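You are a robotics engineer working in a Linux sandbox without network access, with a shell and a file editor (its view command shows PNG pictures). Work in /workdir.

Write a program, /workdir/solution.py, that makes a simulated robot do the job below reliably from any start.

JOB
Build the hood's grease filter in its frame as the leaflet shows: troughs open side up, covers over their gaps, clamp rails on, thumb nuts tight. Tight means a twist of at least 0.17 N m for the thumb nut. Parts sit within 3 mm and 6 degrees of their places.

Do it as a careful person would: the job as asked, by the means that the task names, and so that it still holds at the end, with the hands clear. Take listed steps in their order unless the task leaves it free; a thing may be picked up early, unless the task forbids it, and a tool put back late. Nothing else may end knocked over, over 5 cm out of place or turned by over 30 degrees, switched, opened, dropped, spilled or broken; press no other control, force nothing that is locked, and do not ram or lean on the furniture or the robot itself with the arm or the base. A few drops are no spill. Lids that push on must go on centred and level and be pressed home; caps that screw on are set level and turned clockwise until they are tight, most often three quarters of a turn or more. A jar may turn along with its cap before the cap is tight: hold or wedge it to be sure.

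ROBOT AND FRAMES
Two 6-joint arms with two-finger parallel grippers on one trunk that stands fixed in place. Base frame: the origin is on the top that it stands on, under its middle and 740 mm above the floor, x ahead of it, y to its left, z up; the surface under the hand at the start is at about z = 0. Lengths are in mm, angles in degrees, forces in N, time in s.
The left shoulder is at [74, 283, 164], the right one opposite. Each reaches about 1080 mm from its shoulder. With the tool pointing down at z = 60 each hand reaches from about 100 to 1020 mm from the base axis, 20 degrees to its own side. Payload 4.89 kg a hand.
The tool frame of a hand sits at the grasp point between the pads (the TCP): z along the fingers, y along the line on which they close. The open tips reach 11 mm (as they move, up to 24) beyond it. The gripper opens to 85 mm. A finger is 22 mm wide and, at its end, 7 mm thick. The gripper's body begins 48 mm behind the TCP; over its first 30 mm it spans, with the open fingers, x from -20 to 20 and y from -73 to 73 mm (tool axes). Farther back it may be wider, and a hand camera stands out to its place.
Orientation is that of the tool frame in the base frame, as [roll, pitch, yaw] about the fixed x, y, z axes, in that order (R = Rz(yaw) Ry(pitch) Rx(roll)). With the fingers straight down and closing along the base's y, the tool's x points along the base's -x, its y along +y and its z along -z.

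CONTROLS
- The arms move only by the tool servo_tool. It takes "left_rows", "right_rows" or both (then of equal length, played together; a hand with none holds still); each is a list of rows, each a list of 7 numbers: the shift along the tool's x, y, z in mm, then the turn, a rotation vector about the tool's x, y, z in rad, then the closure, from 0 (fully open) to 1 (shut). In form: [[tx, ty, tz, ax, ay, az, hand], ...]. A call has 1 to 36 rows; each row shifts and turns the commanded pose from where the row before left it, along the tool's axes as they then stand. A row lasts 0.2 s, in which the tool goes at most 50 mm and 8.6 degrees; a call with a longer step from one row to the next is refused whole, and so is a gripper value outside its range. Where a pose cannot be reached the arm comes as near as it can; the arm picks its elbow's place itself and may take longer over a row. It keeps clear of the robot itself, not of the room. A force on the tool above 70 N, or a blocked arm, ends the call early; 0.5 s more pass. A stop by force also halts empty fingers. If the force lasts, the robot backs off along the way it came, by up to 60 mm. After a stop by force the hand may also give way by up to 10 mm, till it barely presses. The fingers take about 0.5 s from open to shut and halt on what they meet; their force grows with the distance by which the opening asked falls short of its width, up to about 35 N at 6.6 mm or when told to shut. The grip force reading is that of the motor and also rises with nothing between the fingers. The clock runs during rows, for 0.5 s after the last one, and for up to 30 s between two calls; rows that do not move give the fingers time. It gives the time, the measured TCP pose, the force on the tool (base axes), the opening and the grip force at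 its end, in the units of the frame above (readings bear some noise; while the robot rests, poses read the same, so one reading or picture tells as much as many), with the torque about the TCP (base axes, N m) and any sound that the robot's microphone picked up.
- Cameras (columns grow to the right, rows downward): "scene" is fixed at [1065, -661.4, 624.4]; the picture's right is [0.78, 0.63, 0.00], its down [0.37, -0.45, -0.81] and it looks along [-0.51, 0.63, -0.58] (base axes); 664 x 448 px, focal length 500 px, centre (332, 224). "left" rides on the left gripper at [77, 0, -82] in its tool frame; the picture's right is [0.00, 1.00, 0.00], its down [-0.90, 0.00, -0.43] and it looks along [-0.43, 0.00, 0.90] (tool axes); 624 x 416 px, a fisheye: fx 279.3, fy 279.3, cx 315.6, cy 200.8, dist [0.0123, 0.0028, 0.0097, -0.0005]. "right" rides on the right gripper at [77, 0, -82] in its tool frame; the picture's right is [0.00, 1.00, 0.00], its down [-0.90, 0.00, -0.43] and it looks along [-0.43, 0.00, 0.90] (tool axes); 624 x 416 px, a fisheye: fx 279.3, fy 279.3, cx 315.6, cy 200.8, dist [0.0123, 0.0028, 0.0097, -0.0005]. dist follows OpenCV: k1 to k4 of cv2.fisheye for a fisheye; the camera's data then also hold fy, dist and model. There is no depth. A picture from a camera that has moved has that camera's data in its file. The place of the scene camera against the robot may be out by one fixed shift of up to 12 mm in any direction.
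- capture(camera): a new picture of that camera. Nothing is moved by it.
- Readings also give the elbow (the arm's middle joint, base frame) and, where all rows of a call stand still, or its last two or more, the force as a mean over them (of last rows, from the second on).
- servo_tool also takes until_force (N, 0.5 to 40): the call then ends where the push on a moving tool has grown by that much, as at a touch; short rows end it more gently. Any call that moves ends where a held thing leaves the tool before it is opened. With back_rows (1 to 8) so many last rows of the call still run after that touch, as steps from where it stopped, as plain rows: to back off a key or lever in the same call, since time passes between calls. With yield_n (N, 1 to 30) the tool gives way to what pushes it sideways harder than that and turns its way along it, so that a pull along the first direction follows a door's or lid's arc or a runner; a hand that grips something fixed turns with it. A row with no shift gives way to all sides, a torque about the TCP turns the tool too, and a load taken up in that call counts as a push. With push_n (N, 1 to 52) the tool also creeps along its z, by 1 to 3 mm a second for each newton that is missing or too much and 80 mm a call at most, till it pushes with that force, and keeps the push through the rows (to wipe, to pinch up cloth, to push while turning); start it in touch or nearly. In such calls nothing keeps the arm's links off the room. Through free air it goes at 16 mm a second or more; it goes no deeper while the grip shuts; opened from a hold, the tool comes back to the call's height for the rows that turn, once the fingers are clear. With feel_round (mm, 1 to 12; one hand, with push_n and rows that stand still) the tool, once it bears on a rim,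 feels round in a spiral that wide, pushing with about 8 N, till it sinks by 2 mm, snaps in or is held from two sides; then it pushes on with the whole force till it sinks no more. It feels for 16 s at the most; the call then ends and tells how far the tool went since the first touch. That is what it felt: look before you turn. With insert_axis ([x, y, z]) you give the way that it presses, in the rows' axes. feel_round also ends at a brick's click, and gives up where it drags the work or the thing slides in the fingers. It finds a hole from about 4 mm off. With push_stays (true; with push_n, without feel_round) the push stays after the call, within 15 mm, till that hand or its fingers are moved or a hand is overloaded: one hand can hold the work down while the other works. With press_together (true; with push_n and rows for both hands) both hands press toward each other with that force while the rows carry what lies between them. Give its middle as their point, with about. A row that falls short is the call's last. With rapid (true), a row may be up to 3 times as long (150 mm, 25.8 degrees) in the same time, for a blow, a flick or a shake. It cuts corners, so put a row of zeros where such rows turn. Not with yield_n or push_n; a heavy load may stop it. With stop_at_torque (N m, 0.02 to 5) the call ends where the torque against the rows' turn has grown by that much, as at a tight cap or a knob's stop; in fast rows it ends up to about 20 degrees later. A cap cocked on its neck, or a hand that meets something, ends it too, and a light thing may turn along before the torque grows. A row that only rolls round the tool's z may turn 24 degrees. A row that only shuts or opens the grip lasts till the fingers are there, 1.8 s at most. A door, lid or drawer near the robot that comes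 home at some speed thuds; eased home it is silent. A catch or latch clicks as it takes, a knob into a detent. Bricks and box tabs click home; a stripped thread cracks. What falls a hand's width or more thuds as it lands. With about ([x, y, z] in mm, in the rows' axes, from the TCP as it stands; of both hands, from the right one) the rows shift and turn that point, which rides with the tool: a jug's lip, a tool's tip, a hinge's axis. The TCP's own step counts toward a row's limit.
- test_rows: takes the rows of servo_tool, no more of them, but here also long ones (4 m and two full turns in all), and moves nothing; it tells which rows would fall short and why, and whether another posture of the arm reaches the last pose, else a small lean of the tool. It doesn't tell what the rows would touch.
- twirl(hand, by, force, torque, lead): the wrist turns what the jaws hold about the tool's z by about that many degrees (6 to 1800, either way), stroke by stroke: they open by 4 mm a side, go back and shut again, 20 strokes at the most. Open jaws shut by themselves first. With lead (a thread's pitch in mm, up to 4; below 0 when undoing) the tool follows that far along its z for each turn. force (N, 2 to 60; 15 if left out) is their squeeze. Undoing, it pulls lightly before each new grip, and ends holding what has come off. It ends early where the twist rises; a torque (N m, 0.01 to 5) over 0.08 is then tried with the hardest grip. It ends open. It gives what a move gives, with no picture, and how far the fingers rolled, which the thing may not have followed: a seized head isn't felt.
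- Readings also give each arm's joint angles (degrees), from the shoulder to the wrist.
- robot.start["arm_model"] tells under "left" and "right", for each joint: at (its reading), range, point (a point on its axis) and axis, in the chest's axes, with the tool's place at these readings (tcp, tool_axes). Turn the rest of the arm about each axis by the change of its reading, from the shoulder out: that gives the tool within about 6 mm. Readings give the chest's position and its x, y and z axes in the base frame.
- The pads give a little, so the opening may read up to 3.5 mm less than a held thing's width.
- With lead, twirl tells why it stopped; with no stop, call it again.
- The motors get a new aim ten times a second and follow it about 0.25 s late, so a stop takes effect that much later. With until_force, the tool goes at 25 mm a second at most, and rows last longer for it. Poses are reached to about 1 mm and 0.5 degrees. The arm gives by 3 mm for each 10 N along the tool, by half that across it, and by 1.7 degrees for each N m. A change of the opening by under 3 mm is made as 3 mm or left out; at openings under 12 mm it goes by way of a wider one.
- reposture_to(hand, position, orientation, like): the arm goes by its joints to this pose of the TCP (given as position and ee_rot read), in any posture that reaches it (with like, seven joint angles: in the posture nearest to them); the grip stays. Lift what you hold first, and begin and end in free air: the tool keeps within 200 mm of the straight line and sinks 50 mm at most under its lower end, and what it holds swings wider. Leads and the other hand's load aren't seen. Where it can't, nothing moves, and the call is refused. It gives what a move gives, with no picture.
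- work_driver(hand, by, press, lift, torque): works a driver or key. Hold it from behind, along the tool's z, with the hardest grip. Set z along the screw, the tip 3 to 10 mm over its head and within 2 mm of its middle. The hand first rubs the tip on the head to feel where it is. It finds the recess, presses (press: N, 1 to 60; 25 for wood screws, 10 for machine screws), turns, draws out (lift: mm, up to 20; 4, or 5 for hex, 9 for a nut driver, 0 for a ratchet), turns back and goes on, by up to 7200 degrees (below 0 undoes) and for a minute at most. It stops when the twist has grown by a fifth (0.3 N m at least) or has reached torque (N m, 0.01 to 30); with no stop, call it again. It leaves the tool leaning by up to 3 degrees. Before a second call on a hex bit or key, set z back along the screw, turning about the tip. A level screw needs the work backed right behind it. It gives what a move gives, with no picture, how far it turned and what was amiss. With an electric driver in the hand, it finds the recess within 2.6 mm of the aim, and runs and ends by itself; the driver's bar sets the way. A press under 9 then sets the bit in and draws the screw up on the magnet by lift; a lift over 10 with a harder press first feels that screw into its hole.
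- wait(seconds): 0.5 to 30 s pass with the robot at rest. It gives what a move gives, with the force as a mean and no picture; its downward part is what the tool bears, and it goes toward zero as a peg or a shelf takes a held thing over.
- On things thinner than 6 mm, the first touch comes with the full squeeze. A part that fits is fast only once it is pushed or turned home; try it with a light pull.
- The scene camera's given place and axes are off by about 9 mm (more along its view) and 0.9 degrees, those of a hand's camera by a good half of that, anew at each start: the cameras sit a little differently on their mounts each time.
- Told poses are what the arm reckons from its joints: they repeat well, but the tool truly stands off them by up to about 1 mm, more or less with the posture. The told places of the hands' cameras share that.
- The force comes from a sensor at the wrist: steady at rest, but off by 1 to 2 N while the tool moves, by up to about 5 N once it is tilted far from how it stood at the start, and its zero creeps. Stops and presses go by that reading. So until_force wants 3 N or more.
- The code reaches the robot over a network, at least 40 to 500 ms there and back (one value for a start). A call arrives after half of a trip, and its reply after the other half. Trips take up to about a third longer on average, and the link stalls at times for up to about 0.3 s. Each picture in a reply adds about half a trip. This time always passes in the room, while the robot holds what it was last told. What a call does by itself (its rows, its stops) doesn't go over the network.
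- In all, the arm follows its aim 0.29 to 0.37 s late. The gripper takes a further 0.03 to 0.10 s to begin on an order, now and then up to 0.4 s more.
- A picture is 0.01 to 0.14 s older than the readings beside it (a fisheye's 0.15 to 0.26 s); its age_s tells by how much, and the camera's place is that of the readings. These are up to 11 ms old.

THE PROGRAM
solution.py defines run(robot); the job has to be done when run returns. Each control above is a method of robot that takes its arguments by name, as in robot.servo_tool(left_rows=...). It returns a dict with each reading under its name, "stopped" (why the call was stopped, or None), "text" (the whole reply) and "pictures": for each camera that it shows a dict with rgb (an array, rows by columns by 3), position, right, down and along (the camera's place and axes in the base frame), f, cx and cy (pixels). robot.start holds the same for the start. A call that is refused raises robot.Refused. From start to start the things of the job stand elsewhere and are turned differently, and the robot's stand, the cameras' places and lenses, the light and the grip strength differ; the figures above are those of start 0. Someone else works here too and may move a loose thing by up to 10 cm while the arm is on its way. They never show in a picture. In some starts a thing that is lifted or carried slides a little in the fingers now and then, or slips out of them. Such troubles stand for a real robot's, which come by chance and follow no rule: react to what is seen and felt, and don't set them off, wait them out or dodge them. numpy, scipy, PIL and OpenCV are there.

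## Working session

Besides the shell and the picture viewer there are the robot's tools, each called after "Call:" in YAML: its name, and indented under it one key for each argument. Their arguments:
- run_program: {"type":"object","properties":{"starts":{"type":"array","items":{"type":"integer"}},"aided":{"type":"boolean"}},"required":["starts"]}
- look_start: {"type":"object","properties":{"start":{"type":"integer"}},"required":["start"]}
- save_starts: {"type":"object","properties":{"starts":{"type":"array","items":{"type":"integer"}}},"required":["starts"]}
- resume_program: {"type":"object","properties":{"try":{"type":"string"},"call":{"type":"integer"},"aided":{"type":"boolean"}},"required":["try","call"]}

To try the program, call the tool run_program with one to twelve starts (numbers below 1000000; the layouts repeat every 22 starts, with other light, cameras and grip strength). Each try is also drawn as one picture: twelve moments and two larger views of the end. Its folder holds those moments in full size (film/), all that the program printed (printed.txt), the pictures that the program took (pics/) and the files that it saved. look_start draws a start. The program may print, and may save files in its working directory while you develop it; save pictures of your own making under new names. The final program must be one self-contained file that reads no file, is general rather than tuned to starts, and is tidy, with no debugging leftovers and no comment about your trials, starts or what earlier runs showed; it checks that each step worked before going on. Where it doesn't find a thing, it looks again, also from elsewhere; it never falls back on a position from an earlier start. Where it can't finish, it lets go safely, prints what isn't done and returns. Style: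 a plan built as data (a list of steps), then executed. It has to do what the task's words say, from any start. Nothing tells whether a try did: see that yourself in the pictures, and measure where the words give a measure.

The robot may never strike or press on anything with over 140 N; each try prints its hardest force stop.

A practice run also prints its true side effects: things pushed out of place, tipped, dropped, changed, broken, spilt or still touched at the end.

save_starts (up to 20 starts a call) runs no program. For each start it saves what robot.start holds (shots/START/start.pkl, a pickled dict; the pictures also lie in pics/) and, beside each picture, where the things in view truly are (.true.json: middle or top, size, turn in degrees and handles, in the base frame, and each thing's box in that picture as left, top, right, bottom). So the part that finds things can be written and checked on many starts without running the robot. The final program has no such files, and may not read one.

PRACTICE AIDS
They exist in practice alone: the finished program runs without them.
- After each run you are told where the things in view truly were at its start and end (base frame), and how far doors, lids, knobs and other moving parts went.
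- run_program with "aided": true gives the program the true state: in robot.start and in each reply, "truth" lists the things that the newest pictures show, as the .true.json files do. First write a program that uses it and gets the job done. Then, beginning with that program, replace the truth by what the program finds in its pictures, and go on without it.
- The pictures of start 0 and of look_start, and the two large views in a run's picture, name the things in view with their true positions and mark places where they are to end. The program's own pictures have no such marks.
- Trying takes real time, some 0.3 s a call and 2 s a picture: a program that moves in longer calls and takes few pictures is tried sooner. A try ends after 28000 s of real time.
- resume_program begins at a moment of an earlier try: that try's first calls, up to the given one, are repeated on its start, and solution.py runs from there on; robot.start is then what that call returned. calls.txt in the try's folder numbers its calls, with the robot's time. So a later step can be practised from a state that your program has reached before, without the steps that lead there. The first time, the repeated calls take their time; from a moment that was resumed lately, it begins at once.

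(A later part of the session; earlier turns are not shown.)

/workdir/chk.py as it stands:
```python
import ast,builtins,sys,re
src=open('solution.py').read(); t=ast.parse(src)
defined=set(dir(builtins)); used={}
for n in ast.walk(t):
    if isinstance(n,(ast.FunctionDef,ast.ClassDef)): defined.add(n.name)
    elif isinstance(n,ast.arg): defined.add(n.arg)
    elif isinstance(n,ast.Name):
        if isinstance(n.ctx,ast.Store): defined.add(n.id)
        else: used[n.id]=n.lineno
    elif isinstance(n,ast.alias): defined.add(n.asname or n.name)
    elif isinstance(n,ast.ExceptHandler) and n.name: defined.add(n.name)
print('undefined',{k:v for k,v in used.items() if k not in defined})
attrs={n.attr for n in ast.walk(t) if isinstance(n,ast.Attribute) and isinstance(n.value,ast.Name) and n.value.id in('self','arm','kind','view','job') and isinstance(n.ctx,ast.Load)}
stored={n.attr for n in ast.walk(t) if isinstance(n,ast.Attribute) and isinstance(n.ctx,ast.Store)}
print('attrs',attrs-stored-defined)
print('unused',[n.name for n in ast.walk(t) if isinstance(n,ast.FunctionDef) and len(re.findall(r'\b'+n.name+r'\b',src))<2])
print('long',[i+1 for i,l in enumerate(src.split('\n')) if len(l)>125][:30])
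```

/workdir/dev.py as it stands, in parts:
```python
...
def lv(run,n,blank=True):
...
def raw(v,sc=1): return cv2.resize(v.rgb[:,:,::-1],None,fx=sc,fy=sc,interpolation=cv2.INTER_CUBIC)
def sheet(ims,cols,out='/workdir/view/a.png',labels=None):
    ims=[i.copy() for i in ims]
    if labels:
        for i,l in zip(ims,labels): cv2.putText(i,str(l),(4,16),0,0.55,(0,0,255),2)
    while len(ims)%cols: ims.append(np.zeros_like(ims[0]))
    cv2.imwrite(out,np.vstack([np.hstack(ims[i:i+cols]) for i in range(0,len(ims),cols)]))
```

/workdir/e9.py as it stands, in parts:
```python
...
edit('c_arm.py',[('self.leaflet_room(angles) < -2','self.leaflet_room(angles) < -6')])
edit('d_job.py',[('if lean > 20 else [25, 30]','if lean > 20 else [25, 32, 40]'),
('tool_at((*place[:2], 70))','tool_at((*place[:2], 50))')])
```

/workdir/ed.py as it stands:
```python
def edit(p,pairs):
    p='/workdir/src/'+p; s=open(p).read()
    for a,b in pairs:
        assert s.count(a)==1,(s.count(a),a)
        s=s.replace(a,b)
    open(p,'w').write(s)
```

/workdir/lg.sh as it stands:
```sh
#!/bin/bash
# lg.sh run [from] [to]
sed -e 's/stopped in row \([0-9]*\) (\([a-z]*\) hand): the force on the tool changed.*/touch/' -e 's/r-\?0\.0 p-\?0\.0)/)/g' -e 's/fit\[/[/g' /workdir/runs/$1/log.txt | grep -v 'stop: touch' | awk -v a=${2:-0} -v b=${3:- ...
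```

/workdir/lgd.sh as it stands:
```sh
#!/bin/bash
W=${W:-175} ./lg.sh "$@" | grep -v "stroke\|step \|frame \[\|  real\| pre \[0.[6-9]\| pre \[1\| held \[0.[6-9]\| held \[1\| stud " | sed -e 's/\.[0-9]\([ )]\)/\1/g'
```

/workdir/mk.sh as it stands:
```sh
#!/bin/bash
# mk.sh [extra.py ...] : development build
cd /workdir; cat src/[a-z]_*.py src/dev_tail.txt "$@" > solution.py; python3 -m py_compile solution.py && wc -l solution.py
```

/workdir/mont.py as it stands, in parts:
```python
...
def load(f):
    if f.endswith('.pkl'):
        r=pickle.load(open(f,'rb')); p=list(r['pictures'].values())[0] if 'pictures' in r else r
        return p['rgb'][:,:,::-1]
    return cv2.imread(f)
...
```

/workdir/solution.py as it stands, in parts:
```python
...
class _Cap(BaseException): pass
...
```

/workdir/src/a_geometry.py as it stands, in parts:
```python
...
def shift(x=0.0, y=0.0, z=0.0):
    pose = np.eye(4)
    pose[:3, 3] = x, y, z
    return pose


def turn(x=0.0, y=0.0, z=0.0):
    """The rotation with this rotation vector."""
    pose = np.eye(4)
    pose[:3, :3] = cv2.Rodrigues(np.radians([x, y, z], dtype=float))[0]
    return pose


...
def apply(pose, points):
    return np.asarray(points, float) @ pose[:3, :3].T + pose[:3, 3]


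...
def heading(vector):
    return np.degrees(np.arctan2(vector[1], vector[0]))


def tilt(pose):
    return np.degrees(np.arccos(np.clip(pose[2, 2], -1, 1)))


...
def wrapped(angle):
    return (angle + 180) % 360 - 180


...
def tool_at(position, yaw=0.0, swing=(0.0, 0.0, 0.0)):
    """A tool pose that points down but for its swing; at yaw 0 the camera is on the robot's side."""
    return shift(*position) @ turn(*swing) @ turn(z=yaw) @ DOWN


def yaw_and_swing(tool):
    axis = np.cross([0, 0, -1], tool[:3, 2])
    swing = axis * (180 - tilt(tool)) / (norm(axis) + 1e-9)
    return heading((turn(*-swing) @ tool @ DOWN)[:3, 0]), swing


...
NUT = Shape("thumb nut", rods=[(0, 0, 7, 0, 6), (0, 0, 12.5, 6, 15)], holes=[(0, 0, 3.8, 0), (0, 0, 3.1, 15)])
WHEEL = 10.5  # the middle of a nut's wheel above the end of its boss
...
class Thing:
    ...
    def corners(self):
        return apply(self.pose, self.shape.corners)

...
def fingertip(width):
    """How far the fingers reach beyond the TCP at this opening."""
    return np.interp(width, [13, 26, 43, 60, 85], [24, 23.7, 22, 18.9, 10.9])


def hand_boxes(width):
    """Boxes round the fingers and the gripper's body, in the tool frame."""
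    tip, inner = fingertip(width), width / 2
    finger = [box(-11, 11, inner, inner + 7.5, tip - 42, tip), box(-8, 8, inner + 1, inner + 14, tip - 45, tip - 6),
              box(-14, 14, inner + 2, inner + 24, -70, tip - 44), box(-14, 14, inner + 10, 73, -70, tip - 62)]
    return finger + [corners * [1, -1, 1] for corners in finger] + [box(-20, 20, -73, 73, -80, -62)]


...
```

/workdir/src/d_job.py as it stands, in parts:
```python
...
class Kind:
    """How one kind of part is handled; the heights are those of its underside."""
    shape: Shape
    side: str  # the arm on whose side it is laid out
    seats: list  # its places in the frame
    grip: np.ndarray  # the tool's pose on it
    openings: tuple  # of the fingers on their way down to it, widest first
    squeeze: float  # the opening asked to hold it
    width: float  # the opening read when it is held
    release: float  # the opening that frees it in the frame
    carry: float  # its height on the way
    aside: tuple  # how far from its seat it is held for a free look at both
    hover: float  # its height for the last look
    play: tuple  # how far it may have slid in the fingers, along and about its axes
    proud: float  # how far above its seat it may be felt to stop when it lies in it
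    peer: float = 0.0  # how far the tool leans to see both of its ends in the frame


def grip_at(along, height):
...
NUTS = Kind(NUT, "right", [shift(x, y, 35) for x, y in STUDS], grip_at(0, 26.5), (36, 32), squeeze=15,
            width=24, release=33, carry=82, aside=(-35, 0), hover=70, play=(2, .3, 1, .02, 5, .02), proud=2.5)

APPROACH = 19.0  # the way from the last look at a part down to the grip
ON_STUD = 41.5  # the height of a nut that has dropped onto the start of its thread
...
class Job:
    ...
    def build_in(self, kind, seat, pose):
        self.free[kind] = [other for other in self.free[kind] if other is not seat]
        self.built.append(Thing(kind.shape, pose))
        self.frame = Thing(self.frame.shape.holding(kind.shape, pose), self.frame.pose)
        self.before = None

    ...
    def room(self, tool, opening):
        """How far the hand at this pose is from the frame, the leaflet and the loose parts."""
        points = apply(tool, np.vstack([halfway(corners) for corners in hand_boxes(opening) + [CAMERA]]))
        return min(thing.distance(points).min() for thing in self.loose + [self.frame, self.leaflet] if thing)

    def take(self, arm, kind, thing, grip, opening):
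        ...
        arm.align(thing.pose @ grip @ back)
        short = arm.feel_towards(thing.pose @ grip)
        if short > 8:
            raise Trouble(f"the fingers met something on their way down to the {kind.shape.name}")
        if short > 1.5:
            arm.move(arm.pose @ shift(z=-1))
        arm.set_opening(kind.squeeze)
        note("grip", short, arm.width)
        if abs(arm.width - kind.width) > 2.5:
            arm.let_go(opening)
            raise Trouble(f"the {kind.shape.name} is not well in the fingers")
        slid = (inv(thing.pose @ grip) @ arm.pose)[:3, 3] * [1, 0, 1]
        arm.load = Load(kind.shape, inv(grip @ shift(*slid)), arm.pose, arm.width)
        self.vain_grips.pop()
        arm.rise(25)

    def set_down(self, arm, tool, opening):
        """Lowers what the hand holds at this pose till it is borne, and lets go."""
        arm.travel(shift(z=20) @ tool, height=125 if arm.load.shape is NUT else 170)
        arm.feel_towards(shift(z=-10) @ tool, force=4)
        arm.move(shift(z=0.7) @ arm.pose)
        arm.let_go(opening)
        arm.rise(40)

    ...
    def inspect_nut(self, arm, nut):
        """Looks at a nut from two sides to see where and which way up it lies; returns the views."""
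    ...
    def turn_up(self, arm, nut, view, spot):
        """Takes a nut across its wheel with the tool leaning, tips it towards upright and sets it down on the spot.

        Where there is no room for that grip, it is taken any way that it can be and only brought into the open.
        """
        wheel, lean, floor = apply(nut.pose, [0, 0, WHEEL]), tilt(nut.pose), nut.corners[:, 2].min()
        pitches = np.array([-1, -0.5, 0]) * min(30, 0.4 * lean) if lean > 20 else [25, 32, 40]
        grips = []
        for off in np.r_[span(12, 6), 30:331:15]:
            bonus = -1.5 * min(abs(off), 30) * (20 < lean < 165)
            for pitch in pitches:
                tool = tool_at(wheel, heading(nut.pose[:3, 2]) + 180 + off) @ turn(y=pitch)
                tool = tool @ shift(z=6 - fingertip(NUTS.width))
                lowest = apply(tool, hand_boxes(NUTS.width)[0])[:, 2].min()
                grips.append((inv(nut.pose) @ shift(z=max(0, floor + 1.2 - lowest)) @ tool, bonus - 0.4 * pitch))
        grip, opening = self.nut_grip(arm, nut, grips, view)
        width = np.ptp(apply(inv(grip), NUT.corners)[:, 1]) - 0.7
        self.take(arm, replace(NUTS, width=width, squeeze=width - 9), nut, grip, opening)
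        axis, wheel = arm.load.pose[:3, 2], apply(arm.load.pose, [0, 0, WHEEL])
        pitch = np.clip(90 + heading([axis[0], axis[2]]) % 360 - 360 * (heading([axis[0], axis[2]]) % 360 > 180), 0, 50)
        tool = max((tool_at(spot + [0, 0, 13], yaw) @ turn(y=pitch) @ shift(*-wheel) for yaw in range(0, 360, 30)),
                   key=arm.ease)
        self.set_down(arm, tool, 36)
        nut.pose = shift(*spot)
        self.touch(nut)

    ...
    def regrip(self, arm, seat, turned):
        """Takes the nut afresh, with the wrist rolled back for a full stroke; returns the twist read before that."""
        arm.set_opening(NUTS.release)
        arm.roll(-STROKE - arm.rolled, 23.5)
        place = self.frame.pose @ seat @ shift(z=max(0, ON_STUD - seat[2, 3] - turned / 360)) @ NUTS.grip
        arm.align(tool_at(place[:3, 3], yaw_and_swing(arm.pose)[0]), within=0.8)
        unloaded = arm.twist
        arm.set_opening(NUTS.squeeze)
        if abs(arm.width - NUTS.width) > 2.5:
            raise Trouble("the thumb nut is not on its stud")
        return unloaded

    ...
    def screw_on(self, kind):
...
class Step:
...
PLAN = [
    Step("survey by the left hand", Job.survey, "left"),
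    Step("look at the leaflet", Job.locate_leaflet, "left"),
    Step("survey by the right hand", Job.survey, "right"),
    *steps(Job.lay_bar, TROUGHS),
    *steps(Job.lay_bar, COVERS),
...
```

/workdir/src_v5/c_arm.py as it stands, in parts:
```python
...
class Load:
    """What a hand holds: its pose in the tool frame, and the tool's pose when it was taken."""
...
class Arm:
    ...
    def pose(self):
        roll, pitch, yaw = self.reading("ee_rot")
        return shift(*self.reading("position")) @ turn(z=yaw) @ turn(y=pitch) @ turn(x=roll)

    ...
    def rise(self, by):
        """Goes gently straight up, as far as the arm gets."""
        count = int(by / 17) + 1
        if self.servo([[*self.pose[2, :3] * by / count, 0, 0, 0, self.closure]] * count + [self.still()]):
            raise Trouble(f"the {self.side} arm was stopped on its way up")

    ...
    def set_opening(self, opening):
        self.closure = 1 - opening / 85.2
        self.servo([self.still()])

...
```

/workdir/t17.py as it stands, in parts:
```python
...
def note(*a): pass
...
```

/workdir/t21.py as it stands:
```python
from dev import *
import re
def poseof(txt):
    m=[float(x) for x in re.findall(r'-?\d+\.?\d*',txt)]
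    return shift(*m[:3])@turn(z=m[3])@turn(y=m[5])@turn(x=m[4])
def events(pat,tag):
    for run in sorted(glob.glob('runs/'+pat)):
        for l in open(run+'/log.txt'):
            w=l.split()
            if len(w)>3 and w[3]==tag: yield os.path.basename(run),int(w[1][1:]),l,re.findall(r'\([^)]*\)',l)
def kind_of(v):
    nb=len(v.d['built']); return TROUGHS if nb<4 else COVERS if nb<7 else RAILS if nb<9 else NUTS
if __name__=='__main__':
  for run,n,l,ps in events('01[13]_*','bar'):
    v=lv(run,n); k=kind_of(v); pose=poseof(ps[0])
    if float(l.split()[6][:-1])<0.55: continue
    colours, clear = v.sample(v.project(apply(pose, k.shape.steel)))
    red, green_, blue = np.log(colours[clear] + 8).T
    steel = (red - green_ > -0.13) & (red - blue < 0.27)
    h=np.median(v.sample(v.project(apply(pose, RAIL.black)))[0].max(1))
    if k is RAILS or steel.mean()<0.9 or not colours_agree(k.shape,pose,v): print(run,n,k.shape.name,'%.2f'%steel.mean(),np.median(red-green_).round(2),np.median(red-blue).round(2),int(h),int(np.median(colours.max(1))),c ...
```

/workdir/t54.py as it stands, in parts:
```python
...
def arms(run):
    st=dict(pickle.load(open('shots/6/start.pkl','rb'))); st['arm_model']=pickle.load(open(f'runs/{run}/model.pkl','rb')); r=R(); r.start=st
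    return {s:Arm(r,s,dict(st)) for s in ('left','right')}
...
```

```bash
cd /workdir && python3 - <<'E'
from ed import edit
edit('d_job.py',[("np.clip(90 + heading([axis[0], axis[2]]) % 360 - 360 * (heading([axis[0], axis[2]]) % 360 > 180), 0, 50)","np.clip(90 + heading(axis[::2]), 0, 50)")])
E
cat > t62.py <<'E'
from t21 import *
from t7 import r
import dev; dev.note=lambda *a:None
class Stop(Exception): pass
def trial(run,n,txt,reps=1):
    v=lv(run,n); j=Job(r); j.frame=v.frame; arm=j.arms['right']
    nut=Thing(NUT,poseof(txt))
    def take(arm,kind,thing,grip,opening):
        tool=thing.pose@grip; y,s=yaw_and_swing(tool)
        print(run,n,'tilt %.0f axis %.0f'%(tilt(thing.pose),heading(thing.pose[:3,2])),'| yaw %.0f swing %.0f z %.1f open %d width %.1f'%(y,norm(s),tool[2,3],opening,kind.width),'room',[round(j.room(tool@shift(z=-b),opening),1) for b in (0,5,19)], 'pitch %.0f'%(90+heading(inv(grip)[:3,2][::2])))
        j.vain_grips.append(tool); raise Stop
    j.take=take
    for _ in range(reps):
        t=time.time()
        try: j.turn_up(arm,nut,v,np.array([465,-290,8.]))
        except Stop: pass
    print('  %.1fs'%(time.time()-t))
trial('021_start2207',115,'(473 -146 5 y0 r-0 p49)',3)
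trial('021_start2207',106,'(682.7 -252.6 6.4 y148.9 r23.2 p46.3)',2)
trial('021_start2202',105,'(517 -542 16 y-180 r179 p0)')
trial('021_start2202',109,'(465 -270 21 y97 r-177 p89)')
trial('021_start2202',112,'(462 -275 13 y-117 r-22 p46)')
trial('017_start1102',114,'(551 -35 19 y-176 r177 p88)',2)
trial('017_start1117',133,'(693 -126 15 y-180 r-178 p0)')
E
python3 t62.py
```

```text
021_start2207 115 tilt 49 axis 0 | yaw 90 swing 20 z 28.6 open 36 width 23.4 room [np.float64(1.3), np.float64(3.0), np.float64(7.6)] pitch -20
021_start2207 115 tilt 49 axis 0 | yaw 90 swing 20 z 28.6 open 36 width 23.4 room [np.float64(1.3), np.float64(3.0), np.float64(7.6)] pitch -20
021_start2207 115 tilt 49 axis 0 | yaw 90 swing 20 z 28.6 open 36 width 23.4 room [np.float64(1.3), np.float64(3.0), np.float64(7.6)] pitch -20
  1.0s
021_start2207 106 tilt 51 axis 118 | yaw -62 swing 20 z 29.7 open 36 width 24.0 room [np.float64(21.8), np.float64(20.2), np.float64(26.6)] pitch 30
021_start2207 106 tilt 51 axis 118 | yaw -2 swing 20 z 29.7 open 36 width 23.9 room [np.float64(46.9), np.float64(47.4), np.float64(47.5)] pitch 11
  1.7s
021_start2202 105 tilt 179 axis 90 | yaw -45 swing 30 z 28.0 open 36 width 23.6 room [np.float64(286.8), np.float64(285.1), np.float64(280.2)] pitch 149
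  1.7s
021_start2202 109 tilt 91 axis -86 | yaw 94 swing 30 z 36.2 open 36 width 24.3 room [np.float64(132.7), np.float64(135.2), np.float64(142.1)] pitch 61
  1.7s
021_start2202 112 tilt 50 axis -88 | yaw 92 swing 20 z 36.4 open 36 width 23.9 room [np.float64(136.0), np.float64(137.7), np.float64(142.5)] pitch 30
  1.6s
017_start1102 114 tilt 92 axis 7 | yaw -179 swing 30 z 34.0 open 36 width 25.1 room [np.float64(0.1), np.float64(3.2), np.float64(5.1)] pitch 62
017_start1102 114 tilt 92 axis 7 | yaw -179 swing 30 z 34.0 open 36 width 25.1 room [np.float64(0.1), np.float64(3.2), np.float64(5.1)] pitch 62
  1.1s
017_start1117 133 tilt 178 axis -90 | yaw 30 swing 30 z 26.8 open 36 width 24.6 room [np.float64(15.9), np.float64(19.0), np.float64(23.0)] pitch 149
  1.5s
```

```bash
cd /workdir && python3 chk.py; ls runs/021_start2207/ | grep -v "^v[0-9]" ; sed -n 560,568p runs/021_start2207/calls.txt | cut -c1-200; cp -r src src_v6; cat > x_res.py <<'E'
RESUME = "/workdir/runs/021_start2207/state_506.pkl"
CAP, REAL_CAP = 1500, 3000
E
./mk.sh x_res.py
```

```text
undefined {}
attrs set()
unused ['curve', '__getattr__']
long [1647, 1656, 1657, 1683, 1690, 1703, 1705]
calls.txt
film
film.png
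log.txt
model.pkl
pics
printed.txt
solution.py
state_11.pkl
state_116.pkl
state_146.pkl
state_168.pkl
state_18.pkl
state_218.pkl
state_240.pkl
state_263.pkl
state_266.pkl
state_338.pkl
state_435.pkl
state_45.pkl
state_506.pkl
state_70.pkl
state_9.pkl
state_92.pkl
560 1126.4 s servo_tool
561 1128.6 s servo_tool
562 1130.1 s servo_tool
563 1131.8 s servo_tool
564 1134.9 s servo_tool
565 1138.7 s servo_tool
566 1139.1 s capture
567 1142.0 s servo_tool
568 1142.4 s capture
1738 solution.py
```

Call:
resume_program:
  try: "021_start2207"
  call: 564
  aided: true

```text
start 2207: the program ran to its end; ended at 1139 s after 1 calls; force stops 0; side effects: none; picture: runs/022_start2207/film.png
truly, at the start (base frame, mm): filter frame middle [522.0, 12.0, 24.0], turned 93.0 degrees; baffle trough middle [572.0, -299.0, 17.0], turned 95.0 degrees; baffle trough middle [506.0, -304.0, 17.0], turned 95.0 degrees; baffle trough middle [440.0, -310.0, 17.0], turned 95.0 degrees; baffle trough middle [375.0, -315.0, 17.0], turned 95.0 degrees; baffle cover middle [507.0, 315.0, 17.0], turned 92.0 degrees; baffle cover middle [441.0, 313.0, 17.0], turned 92.0 degrees; baffle cover middle [375.0, 311.0, 17.0], turned 92.0 degrees; clamp rail middle [639.0, 319.0, 26.0], turned 92.0 degrees; clamp rail middle [573.0, 317.0, 26.0], turned 92.0 degrees; thumb nut middle [699.0, -57.0, 8.0], turned -9.0 degrees; thumb nut middle [671.0, -295.0, 16.0], turned 91.0 degrees; thumb nut middle [638.0, -222.0, 16.0], turned 161.0 degrees; thumb nut middle [674.0, -393.0, 16.0], turned -31.0 degrees; cover board middle [507.0, 315.0, 4.0], turned 92.0 degrees; trough board middle [506.0, -304.0, 4.0], turned 95.0 degrees
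truly, at the end (base frame, mm): filter frame middle [521.0, 10.0, 24.0], turned 93.0 degrees; baffle trough middle [431.0, 6.0, 12.0], turned 93.0 degrees; baffle trough middle [490.0, 9.0, 12.0], turned 93.0 degrees; baffle trough middle [610.0, 15.0, 12.0], turned 93.0 degrees; baffle trough middle [551.0, 12.0, 12.0], turned 93.0 degrees; baffle cover middle [460.0, 6.0, 23.0], turned -87.0 degrees; baffle cover middle [520.0, 10.0, 23.0], turned 93.0 degrees; baffle cover middle [581.0, 13.0, 23.0], turned 93.0 degrees; clamp rail middle [513.0, 132.0, 50.0], turned 3.0 degrees; clamp rail middle [526.0, -110.0, 50.0], turned -177.0 degrees; thumb nut middle [432.0, -115.0, 43.0], turned -139.0 degrees; thumb nut middle [420.0, 126.0, 43.0], turned -93.0 degrees; thumb nut middle [622.0, -105.0, 43.0], turned -55.0 degrees; thumb nut middle [479.0, -147.0, 10.0], turned 31.0 degrees; trough board middle [506.0, -304.0, 4.0], turned 95.0 degrees; cover board middle [507.0, 315.0, 4.0], turned 92.0 degrees
```

```bash
cd /workdir; cat runs/022_start2207/log.txt | head -40; cat runs/022_start2207/printed.txt | head -30
```

```text
c507 p0 t1139 CAP
c507 p0 t1139 END real 21 cpu 5
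```

```bash
cd /workdir && cat > x_res.py <<'E'
RESUME = "/workdir/runs/021_start2207/state_506.pkl"
CAP, REAL_CAP = 1500, 30000
E
./mk.sh x_res.py
```

```text
1738 solution.py
```

Call:
resume_program:
  try: "021_start2207"
  call: 564
  aided: true

```text
start 2207: the program ran to its end; ended at 1315 s after 83 calls; force stops 0; side effects: none; picture: runs/023_start2207/film.png
truly, at the start (base frame, mm): filter frame middle [522.0, 12.0, 24.0], turned 93.0 degrees; baffle trough middle [572.0, -299.0, 17.0], turned 95.0 degrees; baffle trough middle [506.0, -304.0, 17.0], turned 95.0 degrees; baffle trough middle [440.0, -310.0, 17.0], turned 95.0 degrees; baffle trough middle [375.0, -315.0, 17.0], turned 95.0 degrees; baffle cover middle [507.0, 315.0, 17.0], turned 92.0 degrees; baffle cover middle [441.0, 313.0, 17.0], turned 92.0 degrees; baffle cover middle [375.0, 311.0, 17.0], turned 92.0 degrees; clamp rail middle [639.0, 319.0, 26.0], turned 92.0 degrees; clamp rail middle [573.0, 317.0, 26.0], turned 92.0 degrees; thumb nut middle [699.0, -57.0, 8.0], turned -9.0 degrees; thumb nut middle [671.0, -295.0, 16.0], turned 91.0 degrees; thumb nut middle [638.0, -222.0, 16.0], turned 161.0 degrees; thumb nut middle [674.0, -393.0, 16.0], turned -31.0 degrees; cover board middle [507.0, 315.0, 4.0], turned 92.0 degrees; trough board middle [506.0, -304.0, 4.0], turned 95.0 degrees
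truly, at the end (base frame, mm): filter frame middle [520.0, 10.0, 24.0], turned 93.0 degrees; baffle trough middle [430.0, 6.0, 12.0], turned 93.0 degrees; baffle trough middle [490.0, 8.0, 12.0], turned 93.0 degrees; baffle trough middle [610.0, 15.0, 12.0], turned 93.0 degrees; baffle trough middle [551.0, 12.0, 12.0], turned 93.0 degrees; baffle cover middle [460.0, 6.0, 23.0], turned -87.0 degrees; baffle cover middle [520.0, 10.0, 23.0], turned 93.0 degrees; baffle cover middle [580.0, 13.0, 23.0], turned 93.0 degrees; clamp rail middle [513.0, 131.0, 50.0], turned 3.0 degrees; clamp rail middle [525.0, -111.0, 50.0], turned -177.0 degrees; thumb nut middle [432.0, -116.0, 43.0], turned -138.0 degrees; thumb nut middle [419.0, 126.0, 43.0], turned -93.0 degrees; thumb nut middle [622.0, -106.0, 43.0], turned -55.0 degrees; thumb nut middle [609.0, 136.0, 43.0], turned -116.0 degrees
```

```bash
cd /workdir; ls -d runs/02*; ./lgd.sh 023_start2207 0 900 | head -60; cat runs/023_start2207/printed.txt
```

```text
runs/020_start1116
runs/021_start2201
runs/021_start2202
runs/021_start2204
runs/021_start2207
runs/021_start2209
runs/021_start2211
runs/021_start2213
runs/021_start2214
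runs/021_start2216
runs/021_start2217
runs/021_start2220
runs/021_start2221
runs/022_start2207
runs/023_start2207
c508 p1 t1145 scan thumb(566 93 4 y0 )0.97
c512 p3 t1153 nut [559.81, 82.81, 47.73] 0.39 [0.58 0.75 0.70] (560 83 33 y-90 r2 p2)
c518 p4 t1165 grip 0.43 24.90
c528 p6 t1182 set 4.31 [-0.3, -0.3, -0.9] [0.03, 0.04, -0.02]
c536 p7 t1194 set -1.40 [0.3, 0.6, 0.5] [-0.04, 0.02, 0.03]
c588 p9 t1309 nut [606.85, 135.95, 44.99] 0.58 [0.84 0.60 0.67] (607 135 36 y93 )
c588 p9 t1309 final nut (0 1 -0 y-93 )
c588 p9 t1309 DONE thumb nut 4
c589 p9 t1314 END real 1351 cpu 5
```

View /workdir/runs/023_start2207/film.png

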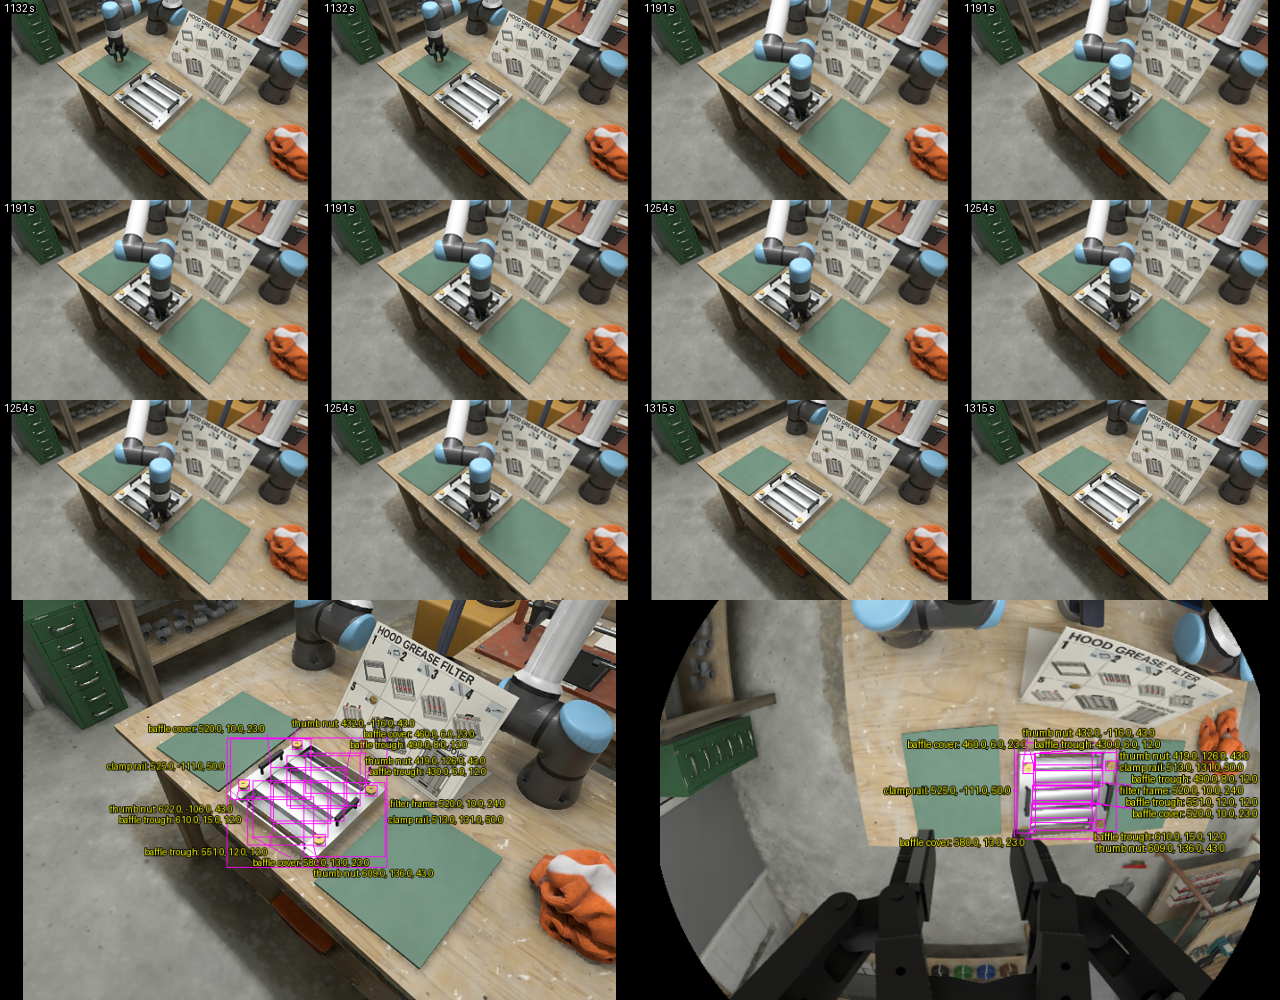

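```bash
cd /workdir && sed -n 560,570p runs/023_start2207/calls.txt; echo; tail -4 runs/022_start2207/calls.txt; ls runs/023_start2207/film runs/022_start2207/film; head -5 runs/023_start2207/log.txt; cat > t63.py <<'E'
from t21 import *
import glob
fs=sorted(glob.glob('runs/023_start2207/film/*'))[:1]+sorted(glob.glob('runs/022_start2207/film/*'))[-1:]
ims=[cv2.resize(cv2.imread(f),(624,416)) for f in fs]+[raw(lv('023_start2207',n)) for n in (1,2)]
sheet(ims,2,labels=['023 first','022 last','023 v1','023 v2'])
E
python3 t63.py
```

```text
560 1126.4 s servo_tool
561 1128.6 s servo_tool
562 1130.1 s servo_tool
563 1131.8 s servo_tool
564 1140.1 s servo_tool
565 1145.4 s servo_tool
566 1145.8 s capture
567 1148.5 s servo_tool
568 1149.1 s capture
569 1152.8 s servo_tool
570 1153.2 s capture

562 1130.1 s servo_tool
563 1131.8 s servo_tool
564 1134.9 s servo_tool
565 1138.8 s servo_tool
runs/022_start2207/film:
00_0s.png
01_50s.png
02_88s.png
03_135s.png
04_192s.png
05_275s.png
06_386s.png
07_534s.png
08_732s.png
09_858s.png
10_1004s.png
11_1139s.png

runs/023_start2207/film:
00_1132s.png
01_1132s.png
02_1191s.png
03_1191s.png
04_1191s.png
05_1191s.png
06_1254s.png
07_1254s.png
08_1254s.png
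09_1254s.png
10_1315s.png
11_1315s.png
c508 p1 t1145 scan thumb(566.5 93.3 4.5 y0.0 r0.0 p0.0)0.97
c512 p3 t1153 nut [559.81, 82.81, 47.73] 0.39 fit[0.58 0.75 0.70] (560.2 83.0 33.0 y-90.2 r2.0 p2.0)
c515 p4 t1159 pre fit[0.84 0.91 0.89] (0.8 -0.6 0.0 y-0.0 r0.0 p-0.0)
c518 p4 t1165 grip 0.43 24.90
c521 p5 t1170 held fit[1.00 0.96 0.96] (-0.7 -0.8 0.3 y0.0 r0.0 p-0.2)
```

View /workdir/view/a.png

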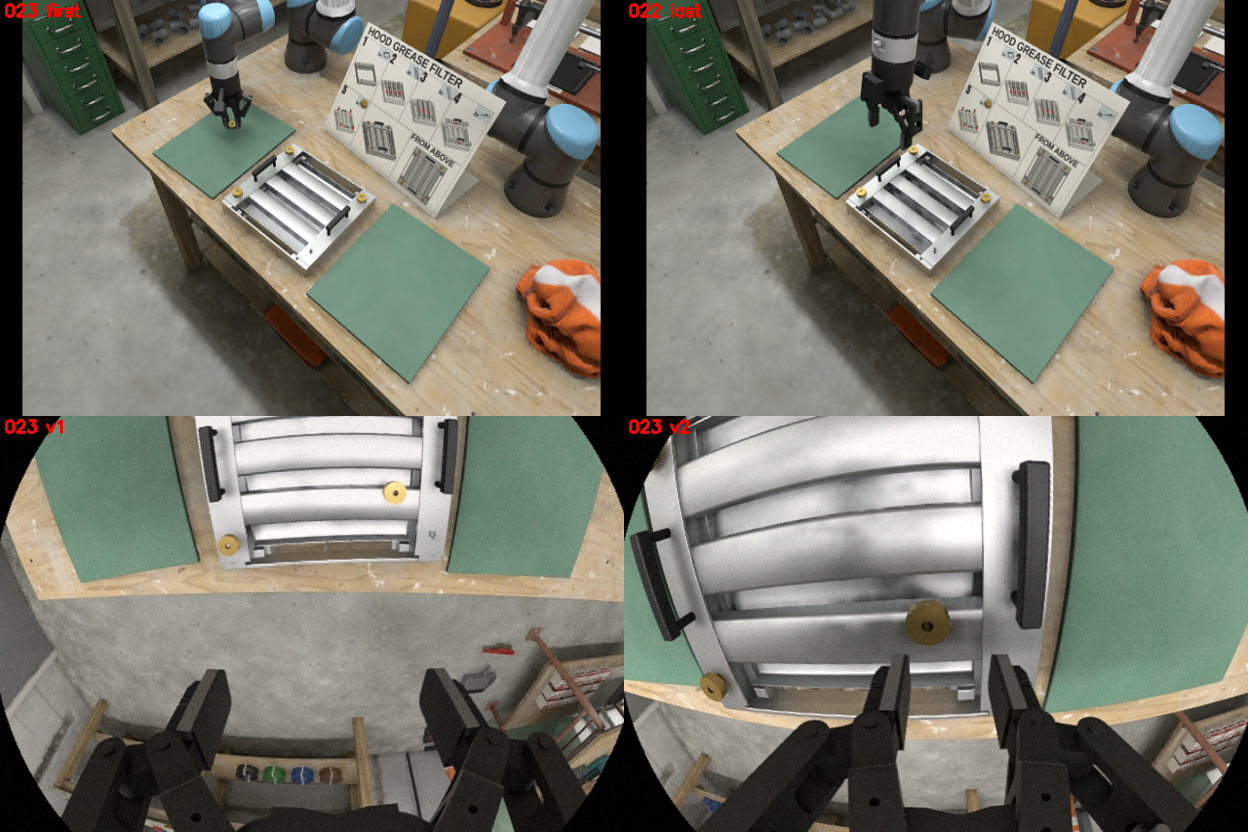

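```bash
cd /workdir && cat > x_wall.py <<'E'
RESUME = "/workdir/runs/021_start2207/state_506.pkl"
CAP, REAL_CAP = 1600, 30000
def _stage(job, _):
    arm = job.arms["right"]
    arm.closure = 1 - 15 / 85.2
    arm.load = Load(NUT, inv(NUTS.grip), arm.pose, arm.width)
    note("START", arm.pose, arm.width)
    spot, wheel = np.array([470, -300, 8.0]), apply(arm.load.pose, [0, 0, WHEEL])
    job.set_down(arm, tool_at(spot + [0, 0, 14], 180) @ turn(y=49) @ shift(*-wheel), 36)
    nut = Thing(NUT, shift(*spot))
    job.inspect_nut(arm, nut)
    w, floor = apply(nut.pose, [0, 0, WHEEL]), nut.corners[:, 2].min()
    tool = max((tool_at(w, heading(nut.pose[:3, 2]) + off) @ shift(z=6 - fingertip(24)) for off in (90, -90)), key=arm.ease)
    tool = shift(z=max(0, floor + 1.2 - apply(tool, hand_boxes(24)[0])[:, 2].min())) @ tool
    grip = inv(nut.pose) @ tool
    width = np.ptp(apply(inv(grip), NUT.corners)[:, 1]) - 0.7
    note("OFFGRIP", width)
    job.take(arm, replace(NUTS, width=width, squeeze=width - 9), nut, grip, 36)
    yaw = yaw_and_swing(tool)[0]
    goal = tool_at((479, -147, tool[2, 3] - 8), 93 if abs(wrapped(yaw - 93)) < 90 else -87)
    job.set_down(arm, goal, 36)
    arm.rise(50)
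    note("STAGED")
def _tighten(self, arm, seat, turned):
    arm.set_opening(NUTS.release); arm.rise(30)
    self.build_in(NUTS, seat, seat @ shift(z=6)); raise _Skip()
class _Skip(BaseException): pass
def _screw(job, kind):
    try: Job.screw_on(job, kind)
    except _Skip: pass
Job.tighten = _tighten
PLAN[-1:] = [Step("stage", _stage, None), Step("thumb nut 4", _screw, NUTS)]
E
./mk.sh x_wall.py
```

```text
1768 solution.py
```

Call:
resume_program:
  try: "021_start2207"
  call: 564
  aided: true

```text
start 2207: the program ran to its end; ended at 1188 s after 24 calls; force stops 0; side effects: none; picture: runs/024_start2207/film.png
truly, at the start (base frame, mm): filter frame middle [522.0, 12.0, 24.0], turned 93.0 degrees; baffle trough middle [572.0, -299.0, 17.0], turned 95.0 degrees; baffle trough middle [506.0, -304.0, 17.0], turned 95.0 degrees; baffle trough middle [440.0, -310.0, 17.0], turned 95.0 degrees; baffle trough middle [375.0, -315.0, 17.0], turned 95.0 degrees; baffle cover middle [507.0, 315.0, 17.0], turned 92.0 degrees; baffle cover middle [441.0, 313.0, 17.0], turned 92.0 degrees; baffle cover middle [375.0, 311.0, 17.0], turned 92.0 degrees; clamp rail middle [639.0, 319.0, 26.0], turned 92.0 degrees; clamp rail middle [573.0, 317.0, 26.0], turned 92.0 degrees; thumb nut middle [699.0, -57.0, 8.0], turned -9.0 degrees; thumb nut middle [671.0, -295.0, 16.0], turned 91.0 degrees; thumb nut middle [638.0, -222.0, 16.0], turned 161.0 degrees; thumb nut middle [674.0, -393.0, 16.0], turned -31.0 degrees; cover board middle [507.0, 315.0, 4.0], turned 92.0 degrees; trough board middle [506.0, -304.0, 4.0], turned 95.0 degrees
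truly, at the end (base frame, mm): filter frame middle [521.0, 10.0, 24.0], turned 93.0 degrees; baffle trough middle [431.0, 6.0, 12.0], turned 93.0 degrees; baffle trough middle [490.0, 9.0, 12.0], turned 93.0 degrees; baffle trough middle [610.0, 15.0, 12.0], turned 93.0 degrees; baffle trough middle [551.0, 12.0, 12.0], turned 93.0 degrees; baffle cover middle [460.0, 6.0, 23.0], turned -87.0 degrees; baffle cover middle [520.0, 10.0, 23.0], turned 93.0 degrees; baffle cover middle [581.0, 13.0, 23.0], turned 93.0 degrees; clamp rail middle [513.0, 132.0, 50.0], turned 3.0 degrees; clamp rail middle [526.0, -110.0, 50.0], turned -177.0 degrees; thumb nut middle [432.0, -115.0, 43.0], turned -139.0 degrees; thumb nut middle [420.0, 126.0, 43.0], turned -93.0 degrees; thumb nut middle [622.0, -105.0, 43.0], turned -55.0 degrees; thumb nut middle [548.0, 79.0, 17.0], turned 144.0 degrees
stage: the right arm cannot reach [ 458. -300.  125.]
stage: the right arm cannot reach [ 458. -300.  125.]
stage: the thumb nut has left the right hand
stage: the right arm cannot reach [ 458. -300.  125.]
stage: the right arm cannot reach [ 458. -300.  125.]
stage: the thumb nut has left the right hand
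stage: the right arm cannot reach [ 458. -300.  125.]
stage: the right arm cannot reach [ 458. -300.  125.]
stage: the thumb nut has left the right hand
stage: the right arm cannot reach [ 458. -300.  125.]
Not done: stage, thumb nut 4
```

```bash
cd /workdir && python3 - <<'E'
s=open('x_wall.py').read()
s=s.replace("tool_at(spot + [0, 0, 14], 180) @ turn(y=49) @ shift(*-wheel), 36)","max((tool_at(spot + [0, 0, 14], y) @ turn(y=49) @ shift(*-wheel) for y in range(0, 360, 30)), key=arm.ease), 36)")
s=s.replace("goal = tool_at((479, -147, tool[2, 3] - 8), 93 if abs(wrapped(yaw - 93)) < 90 else -87)","goal = max((tool_at((479, -147, tool[2, 3] - 8), y) for y in (93, -87)), key=arm.ease)")
s=s.replace("""def _stage(job, _):
    arm""","""def _stage(job, _):
    try: _stage1(job)
    except Trouble as t: note("STAGE FAILED", str(t)); raise _Cap()
def _stage1(job):
    arm""")
open('x_wall.py','w').write(s)
E
./mk.sh x_wall.py; head -3 runs/024_start2207/log.txt
```

```text
1771 solution.py
c506 p0 t0 START (562.3 82.3 109.1 y-45.4 r179.9 p0.2) 23.10
c506 p0 t0 TROUBLE the right arm cannot reach [ 458. -300.  125.]
c511 p0 t1150 START (562.1 82.3 139.8 y-45.2 r179.9 p0.1) 31.20
```

Call:
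resume_program:
  try: "021_start2207"
  call: 564
  aided: true

```text
start 2207: the program ran to its end; ended at 1176 s after 19 calls; force stops 0; side effects: none; picture: runs/025_start2207/film.png
truly, at the start (base frame, mm): filter frame middle [522.0, 12.0, 24.0], turned 93.0 degrees; baffle trough middle [572.0, -299.0, 17.0], turned 95.0 degrees; baffle trough middle [506.0, -304.0, 17.0], turned 95.0 degrees; baffle trough middle [440.0, -310.0, 17.0], turned 95.0 degrees; baffle trough middle [375.0, -315.0, 17.0], turned 95.0 degrees; baffle cover middle [507.0, 315.0, 17.0], turned 92.0 degrees; baffle cover middle [441.0, 313.0, 17.0], turned 92.0 degrees; baffle cover middle [375.0, 311.0, 17.0], turned 92.0 degrees; clamp rail middle [639.0, 319.0, 26.0], turned 92.0 degrees; clamp rail middle [573.0, 317.0, 26.0], turned 92.0 degrees; thumb nut middle [699.0, -57.0, 8.0], turned -9.0 degrees; thumb nut middle [671.0, -295.0, 16.0], turned 91.0 degrees; thumb nut middle [638.0, -222.0, 16.0], turned 161.0 degrees; thumb nut middle [674.0, -393.0, 16.0], turned -31.0 degrees; cover board middle [507.0, 315.0, 4.0], turned 92.0 degrees; trough board middle [506.0, -304.0, 4.0], turned 95.0 degrees
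truly, at the end (base frame, mm): filter frame middle [521.0, 10.0, 24.0], turned 93.0 degrees; baffle trough middle [431.0, 6.0, 12.0], turned 93.0 degrees; baffle trough middle [490.0, 9.0, 12.0], turned 93.0 degrees; baffle trough middle [610.0, 15.0, 12.0], turned 93.0 degrees; baffle trough middle [551.0, 12.0, 12.0], turned 93.0 degrees; baffle cover middle [460.0, 6.0, 23.0], turned -87.0 degrees; baffle cover middle [520.0, 10.0, 23.0], turned 93.0 degrees; baffle cover middle [581.0, 13.0, 23.0], turned 93.0 degrees; clamp rail middle [513.0, 132.0, 50.0], turned 3.0 degrees; clamp rail middle [526.0, -110.0, 50.0], turned -177.0 degrees; thumb nut middle [432.0, -115.0, 43.0], turned -139.0 degrees; thumb nut middle [420.0, 126.0, 43.0], turned -93.0 degrees; thumb nut middle [622.0, -105.0, 43.0], turned -55.0 degrees; thumb nut middle [469.0, -298.0, 20.0], turned -150.0 degrees; trough board middle [507.0, -304.0, 4.0], turned 95.0 degrees
```

```bash
cd /workdir; cat runs/025_start2207/log.txt | cut -c1-230; cat runs/025_start2207/printed.txt
```

```text
c506 p0 t0 START (562.3 82.3 109.1 y-45.4 r179.9 p0.2) 23.10
c508 p0 t1147   stop: stopped in row 9 (right hand): the force on the tool changed by as much as was asked; the commanded pose now lies on the row's line, as far along as the tool got
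c516 p2 t1160 nut [470.55, -300.02, 17.79] 0.78 fit[0.72 0.76 0.75] (473.0 -306.8 14.1 y120.0 r-0.0 p49.6)
c516 p2 t1160 OFFGRIP 23.37
c519 p3 t1166 pre fit[0.81 0.85 0.84] (0.8 -1.4 0.0 y0.0 r0.0 p0.0)
c524 p3 t1175 grip 0.76 14.70
c525 p3 t1176 STAGE FAILED the thumb nut is not well in the fingers
c525 p3 t1176 CAP
c525 p3 t1176 END real 174 cpu 2
```

```bash
cd /workdir && python3 - <<'E'
from ed import edit
edit('d_job.py',[
("""    peer: float = 0.0  # how far the tool leans to see both of its ends in the frame
""","""    peer: float = 0.0  # how far the tool leans to see both of its ends in the frame
    slack: float = 2.5  # by how much the opening read may differ from width
"""),
("""play=(2, .3, 1, .02, 5, .02), proud=2.5)
""","""play=(2, .3, 1, .02, 5, .02), proud=2.5)
LYING_NUTS = replace(NUTS, squeeze=6, width=20, slack=6.6)  # held across the wheel, or else by both faces
"""),
("""        if abs(arm.width - kind.width) > 2.5:
""","""        if abs(arm.width - kind.width) > kind.slack:
"""),
("""        if abs(arm.width - NUTS.width) > 2.5:
""","""        if abs(arm.width - NUTS.width) > NUTS.slack:
"""),
("""        width = np.ptp(apply(inv(grip), NUT.corners)[:, 1]) - 0.7
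        self.take(arm, replace(NUTS, width=width, squeeze=width - 9), nut, grip, opening)
""","""        self.take(arm, LYING_NUTS, nut, grip, opening)
"""),
])
s=open('x_wall.py').read()
s=s.replace("replace(NUTS, width=width, squeeze=width - 9)","LYING_NUTS")
open('x_wall.py','w').write(s)
E
./mk.sh x_wall.py; python3 chk.py
```

```text
1772 solution.py
undefined {}
attrs set()
unused ['curve', '__getattr__']
long [1664, 1673, 1674, 1700, 1707, 1720, 1722, 1749]
```

Call:
resume_program:
  try: "021_start2207"
  call: 564
  aided: true

```text
start 2207: the program ran to its end; ended at 1329 s after 90 calls; force stops 0; side effects: none; picture: runs/026_start2207/film.png
truly, at the start (base frame, mm): filter frame middle [522.0, 12.0, 24.0], turned 93.0 degrees; baffle trough middle [572.0, -299.0, 17.0], turned 95.0 degrees; baffle trough middle [506.0, -304.0, 17.0], turned 95.0 degrees; baffle trough middle [440.0, -310.0, 17.0], turned 95.0 degrees; baffle trough middle [375.0, -315.0, 17.0], turned 95.0 degrees; baffle cover middle [507.0, 315.0, 17.0], turned 92.0 degrees; baffle cover middle [441.0, 313.0, 17.0], turned 92.0 degrees; baffle cover middle [375.0, 311.0, 17.0], turned 92.0 degrees; clamp rail middle [639.0, 319.0, 26.0], turned 92.0 degrees; clamp rail middle [573.0, 317.0, 26.0], turned 92.0 degrees; thumb nut middle [699.0, -57.0, 8.0], turned -9.0 degrees; thumb nut middle [671.0, -295.0, 16.0], turned 91.0 degrees; thumb nut middle [638.0, -222.0, 16.0], turned 161.0 degrees; thumb nut middle [674.0, -393.0, 16.0], turned -31.0 degrees; cover board middle [507.0, 315.0, 4.0], turned 92.0 degrees; trough board middle [506.0, -304.0, 4.0], turned 95.0 degrees
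truly, at the end (base frame, mm): filter frame middle [521.0, 10.0, 24.0], turned 93.0 degrees; baffle trough middle [431.0, 6.0, 12.0], turned 93.0 degrees; baffle trough middle [490.0, 9.0, 12.0], turned 93.0 degrees; baffle trough middle [610.0, 15.0, 12.0], turned 93.0 degrees; baffle trough middle [551.0, 12.0, 12.0], turned 93.0 degrees; baffle cover middle [460.0, 6.0, 23.0], turned -87.0 degrees; baffle cover middle [520.0, 10.0, 23.0], turned 93.0 degrees; baffle cover middle [581.0, 13.0, 23.0], turned 93.0 degrees; clamp rail middle [514.0, 132.0, 50.0], turned 3.0 degrees; clamp rail middle [526.0, -110.0, 50.0], turned -177.0 degrees; thumb nut middle [432.0, -115.0, 43.0], turned -139.0 degrees; thumb nut middle [420.0, 126.0, 43.0], turned -93.0 degrees; thumb nut middle [622.0, -105.0, 43.0], turned -55.0 degrees; thumb nut middle [609.0, 136.0, 49.0], turned -155.0 degrees
```

```bash
cd /workdir; cat runs/026_start2207/log.txt | cut -c1-150; cat runs/026_start2207/printed.txt
```

```text
c506 p0 t0 START (562.3 82.3 109.1 y-45.4 r179.9 p0.2) 23.10
c508 p0 t1147   stop: stopped in row 9 (right hand): the force on the tool changed by as much as was asked; the commanded pose now lies on the row's l
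c516 p2 t1160 nut [470.55, -300.03, 17.81] 0.78 fit[0.79 0.86 0.84] (473.3 -306.3 13.7 y120.0 r0.3 p49.5)
c516 p2 t1160 OFFGRIP 23.37
c519 p3 t1166 pre fit[0.81 0.83 0.83] (0.6 -0.7 0.0 y0.0 r-0.0 p-0.0)
c523 p3 t1173 grip 0.47 14.70
c526 p3 t1181   stop: stopped in row 7 (right hand): the force on the tool changed by as much as was asked; the commanded pose now lies on the row's l
c530 p3 t1187 STAGED
c530 p3 t1187 DONE stage
  real 284
c532 p4 t1192 scan thumb(476.5 -153.1 4.5 y0.0 r0.0 p0.0)0.69
c534 p5 t1195 scan thumb(478.0 -149.4 4.5 y0.0 r0.0 p0.0)0.80
c538 p7 t1203 nut [478.0, -147.91, 12.0] 0.00 fit[0.67 0.72 0.71] (485.6 -146.7 14.5 y13.5 r-168.8 p88.7)
c542 p9 t1215 pre fit[0.67 0.75 0.73] (1.9 0.3 0.1 y0.0 r0.0 p0.0)
c547 p9 t1224 grip 0.37 15.30
c550 p9 t1233   stop: stopped in row 8 (right hand): the force on the tool changed by as much as was asked; the commanded pose now lies on the row's l
c558 p11 t1247 nut [464.79, -307.4, 20.22] 0.86 fit[0.70 0.80 0.77] (472.3 -303.2 21.7 y25.0 r175.5 p89.7)
c560 p12 t1253 pre fit[0.88 0.93 0.91] (0.8 -0.3 -0.0 y-0.0 r-0.0 p0.0)
c564 p12 t1260 grip 0.41 23.10
c567 p12 t1269   stop: stopped in row 8 (right hand): the force on the tool changed by as much as was asked; the commanded pose now lies on the row's 
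c575 p14 t1283 nut [469.82, -302.2, 20.75] 0.61 fit[0.67 0.89 0.82] (470.3 -302.4 8.8 y90.2 r-1.5 p0.7)
c577 p15 t1288 pre fit[0.79 0.91 0.88] (-0.5 -0.2 0.0 y-0.0 r0.0 p0.0)
c582 p15 t1298 grip 0.50 24.00
c585 p16 t1306 held fit[0.71 0.95 0.92] (-1.6 -0.9 0.6 y-0.0 r0.0 p0.2)
c585 p16 t1306 frame fit[0.80 0.75 0.77] (0.6 0.6 0.3 y0.1 r0.0 p0.0)
c587 p17 t1309 held fit[1.00 0.91 0.92] (0.0 -0.0 -0.2 y-0.0 r-0.0 p0.1)
c587 p17 t1309 frame fit[0.69 0.73 0.72] (-0.0 -0.1 0.1 y0.0 r0.0 p0.0)
c587 p17 t1309 stud fit[0.75 0.67 0.69] (-1.2 -0.2 -0.0 y0.0 r-0.0 p-0.0)
c592 p17 t1318   stop: stopped in row 4 (right hand): the force on the tool changed by as much as was asked; the commanded pose now lies on the row's 
c592 p17 t1318 set -1.60 [0.6, -0.3, 0.8] [0.05, 0.04, 0.03]
c594 p17 t1321 DONE thumb nut 4
  real 996
c596 p17 t1329 END real 984 cpu 12
```

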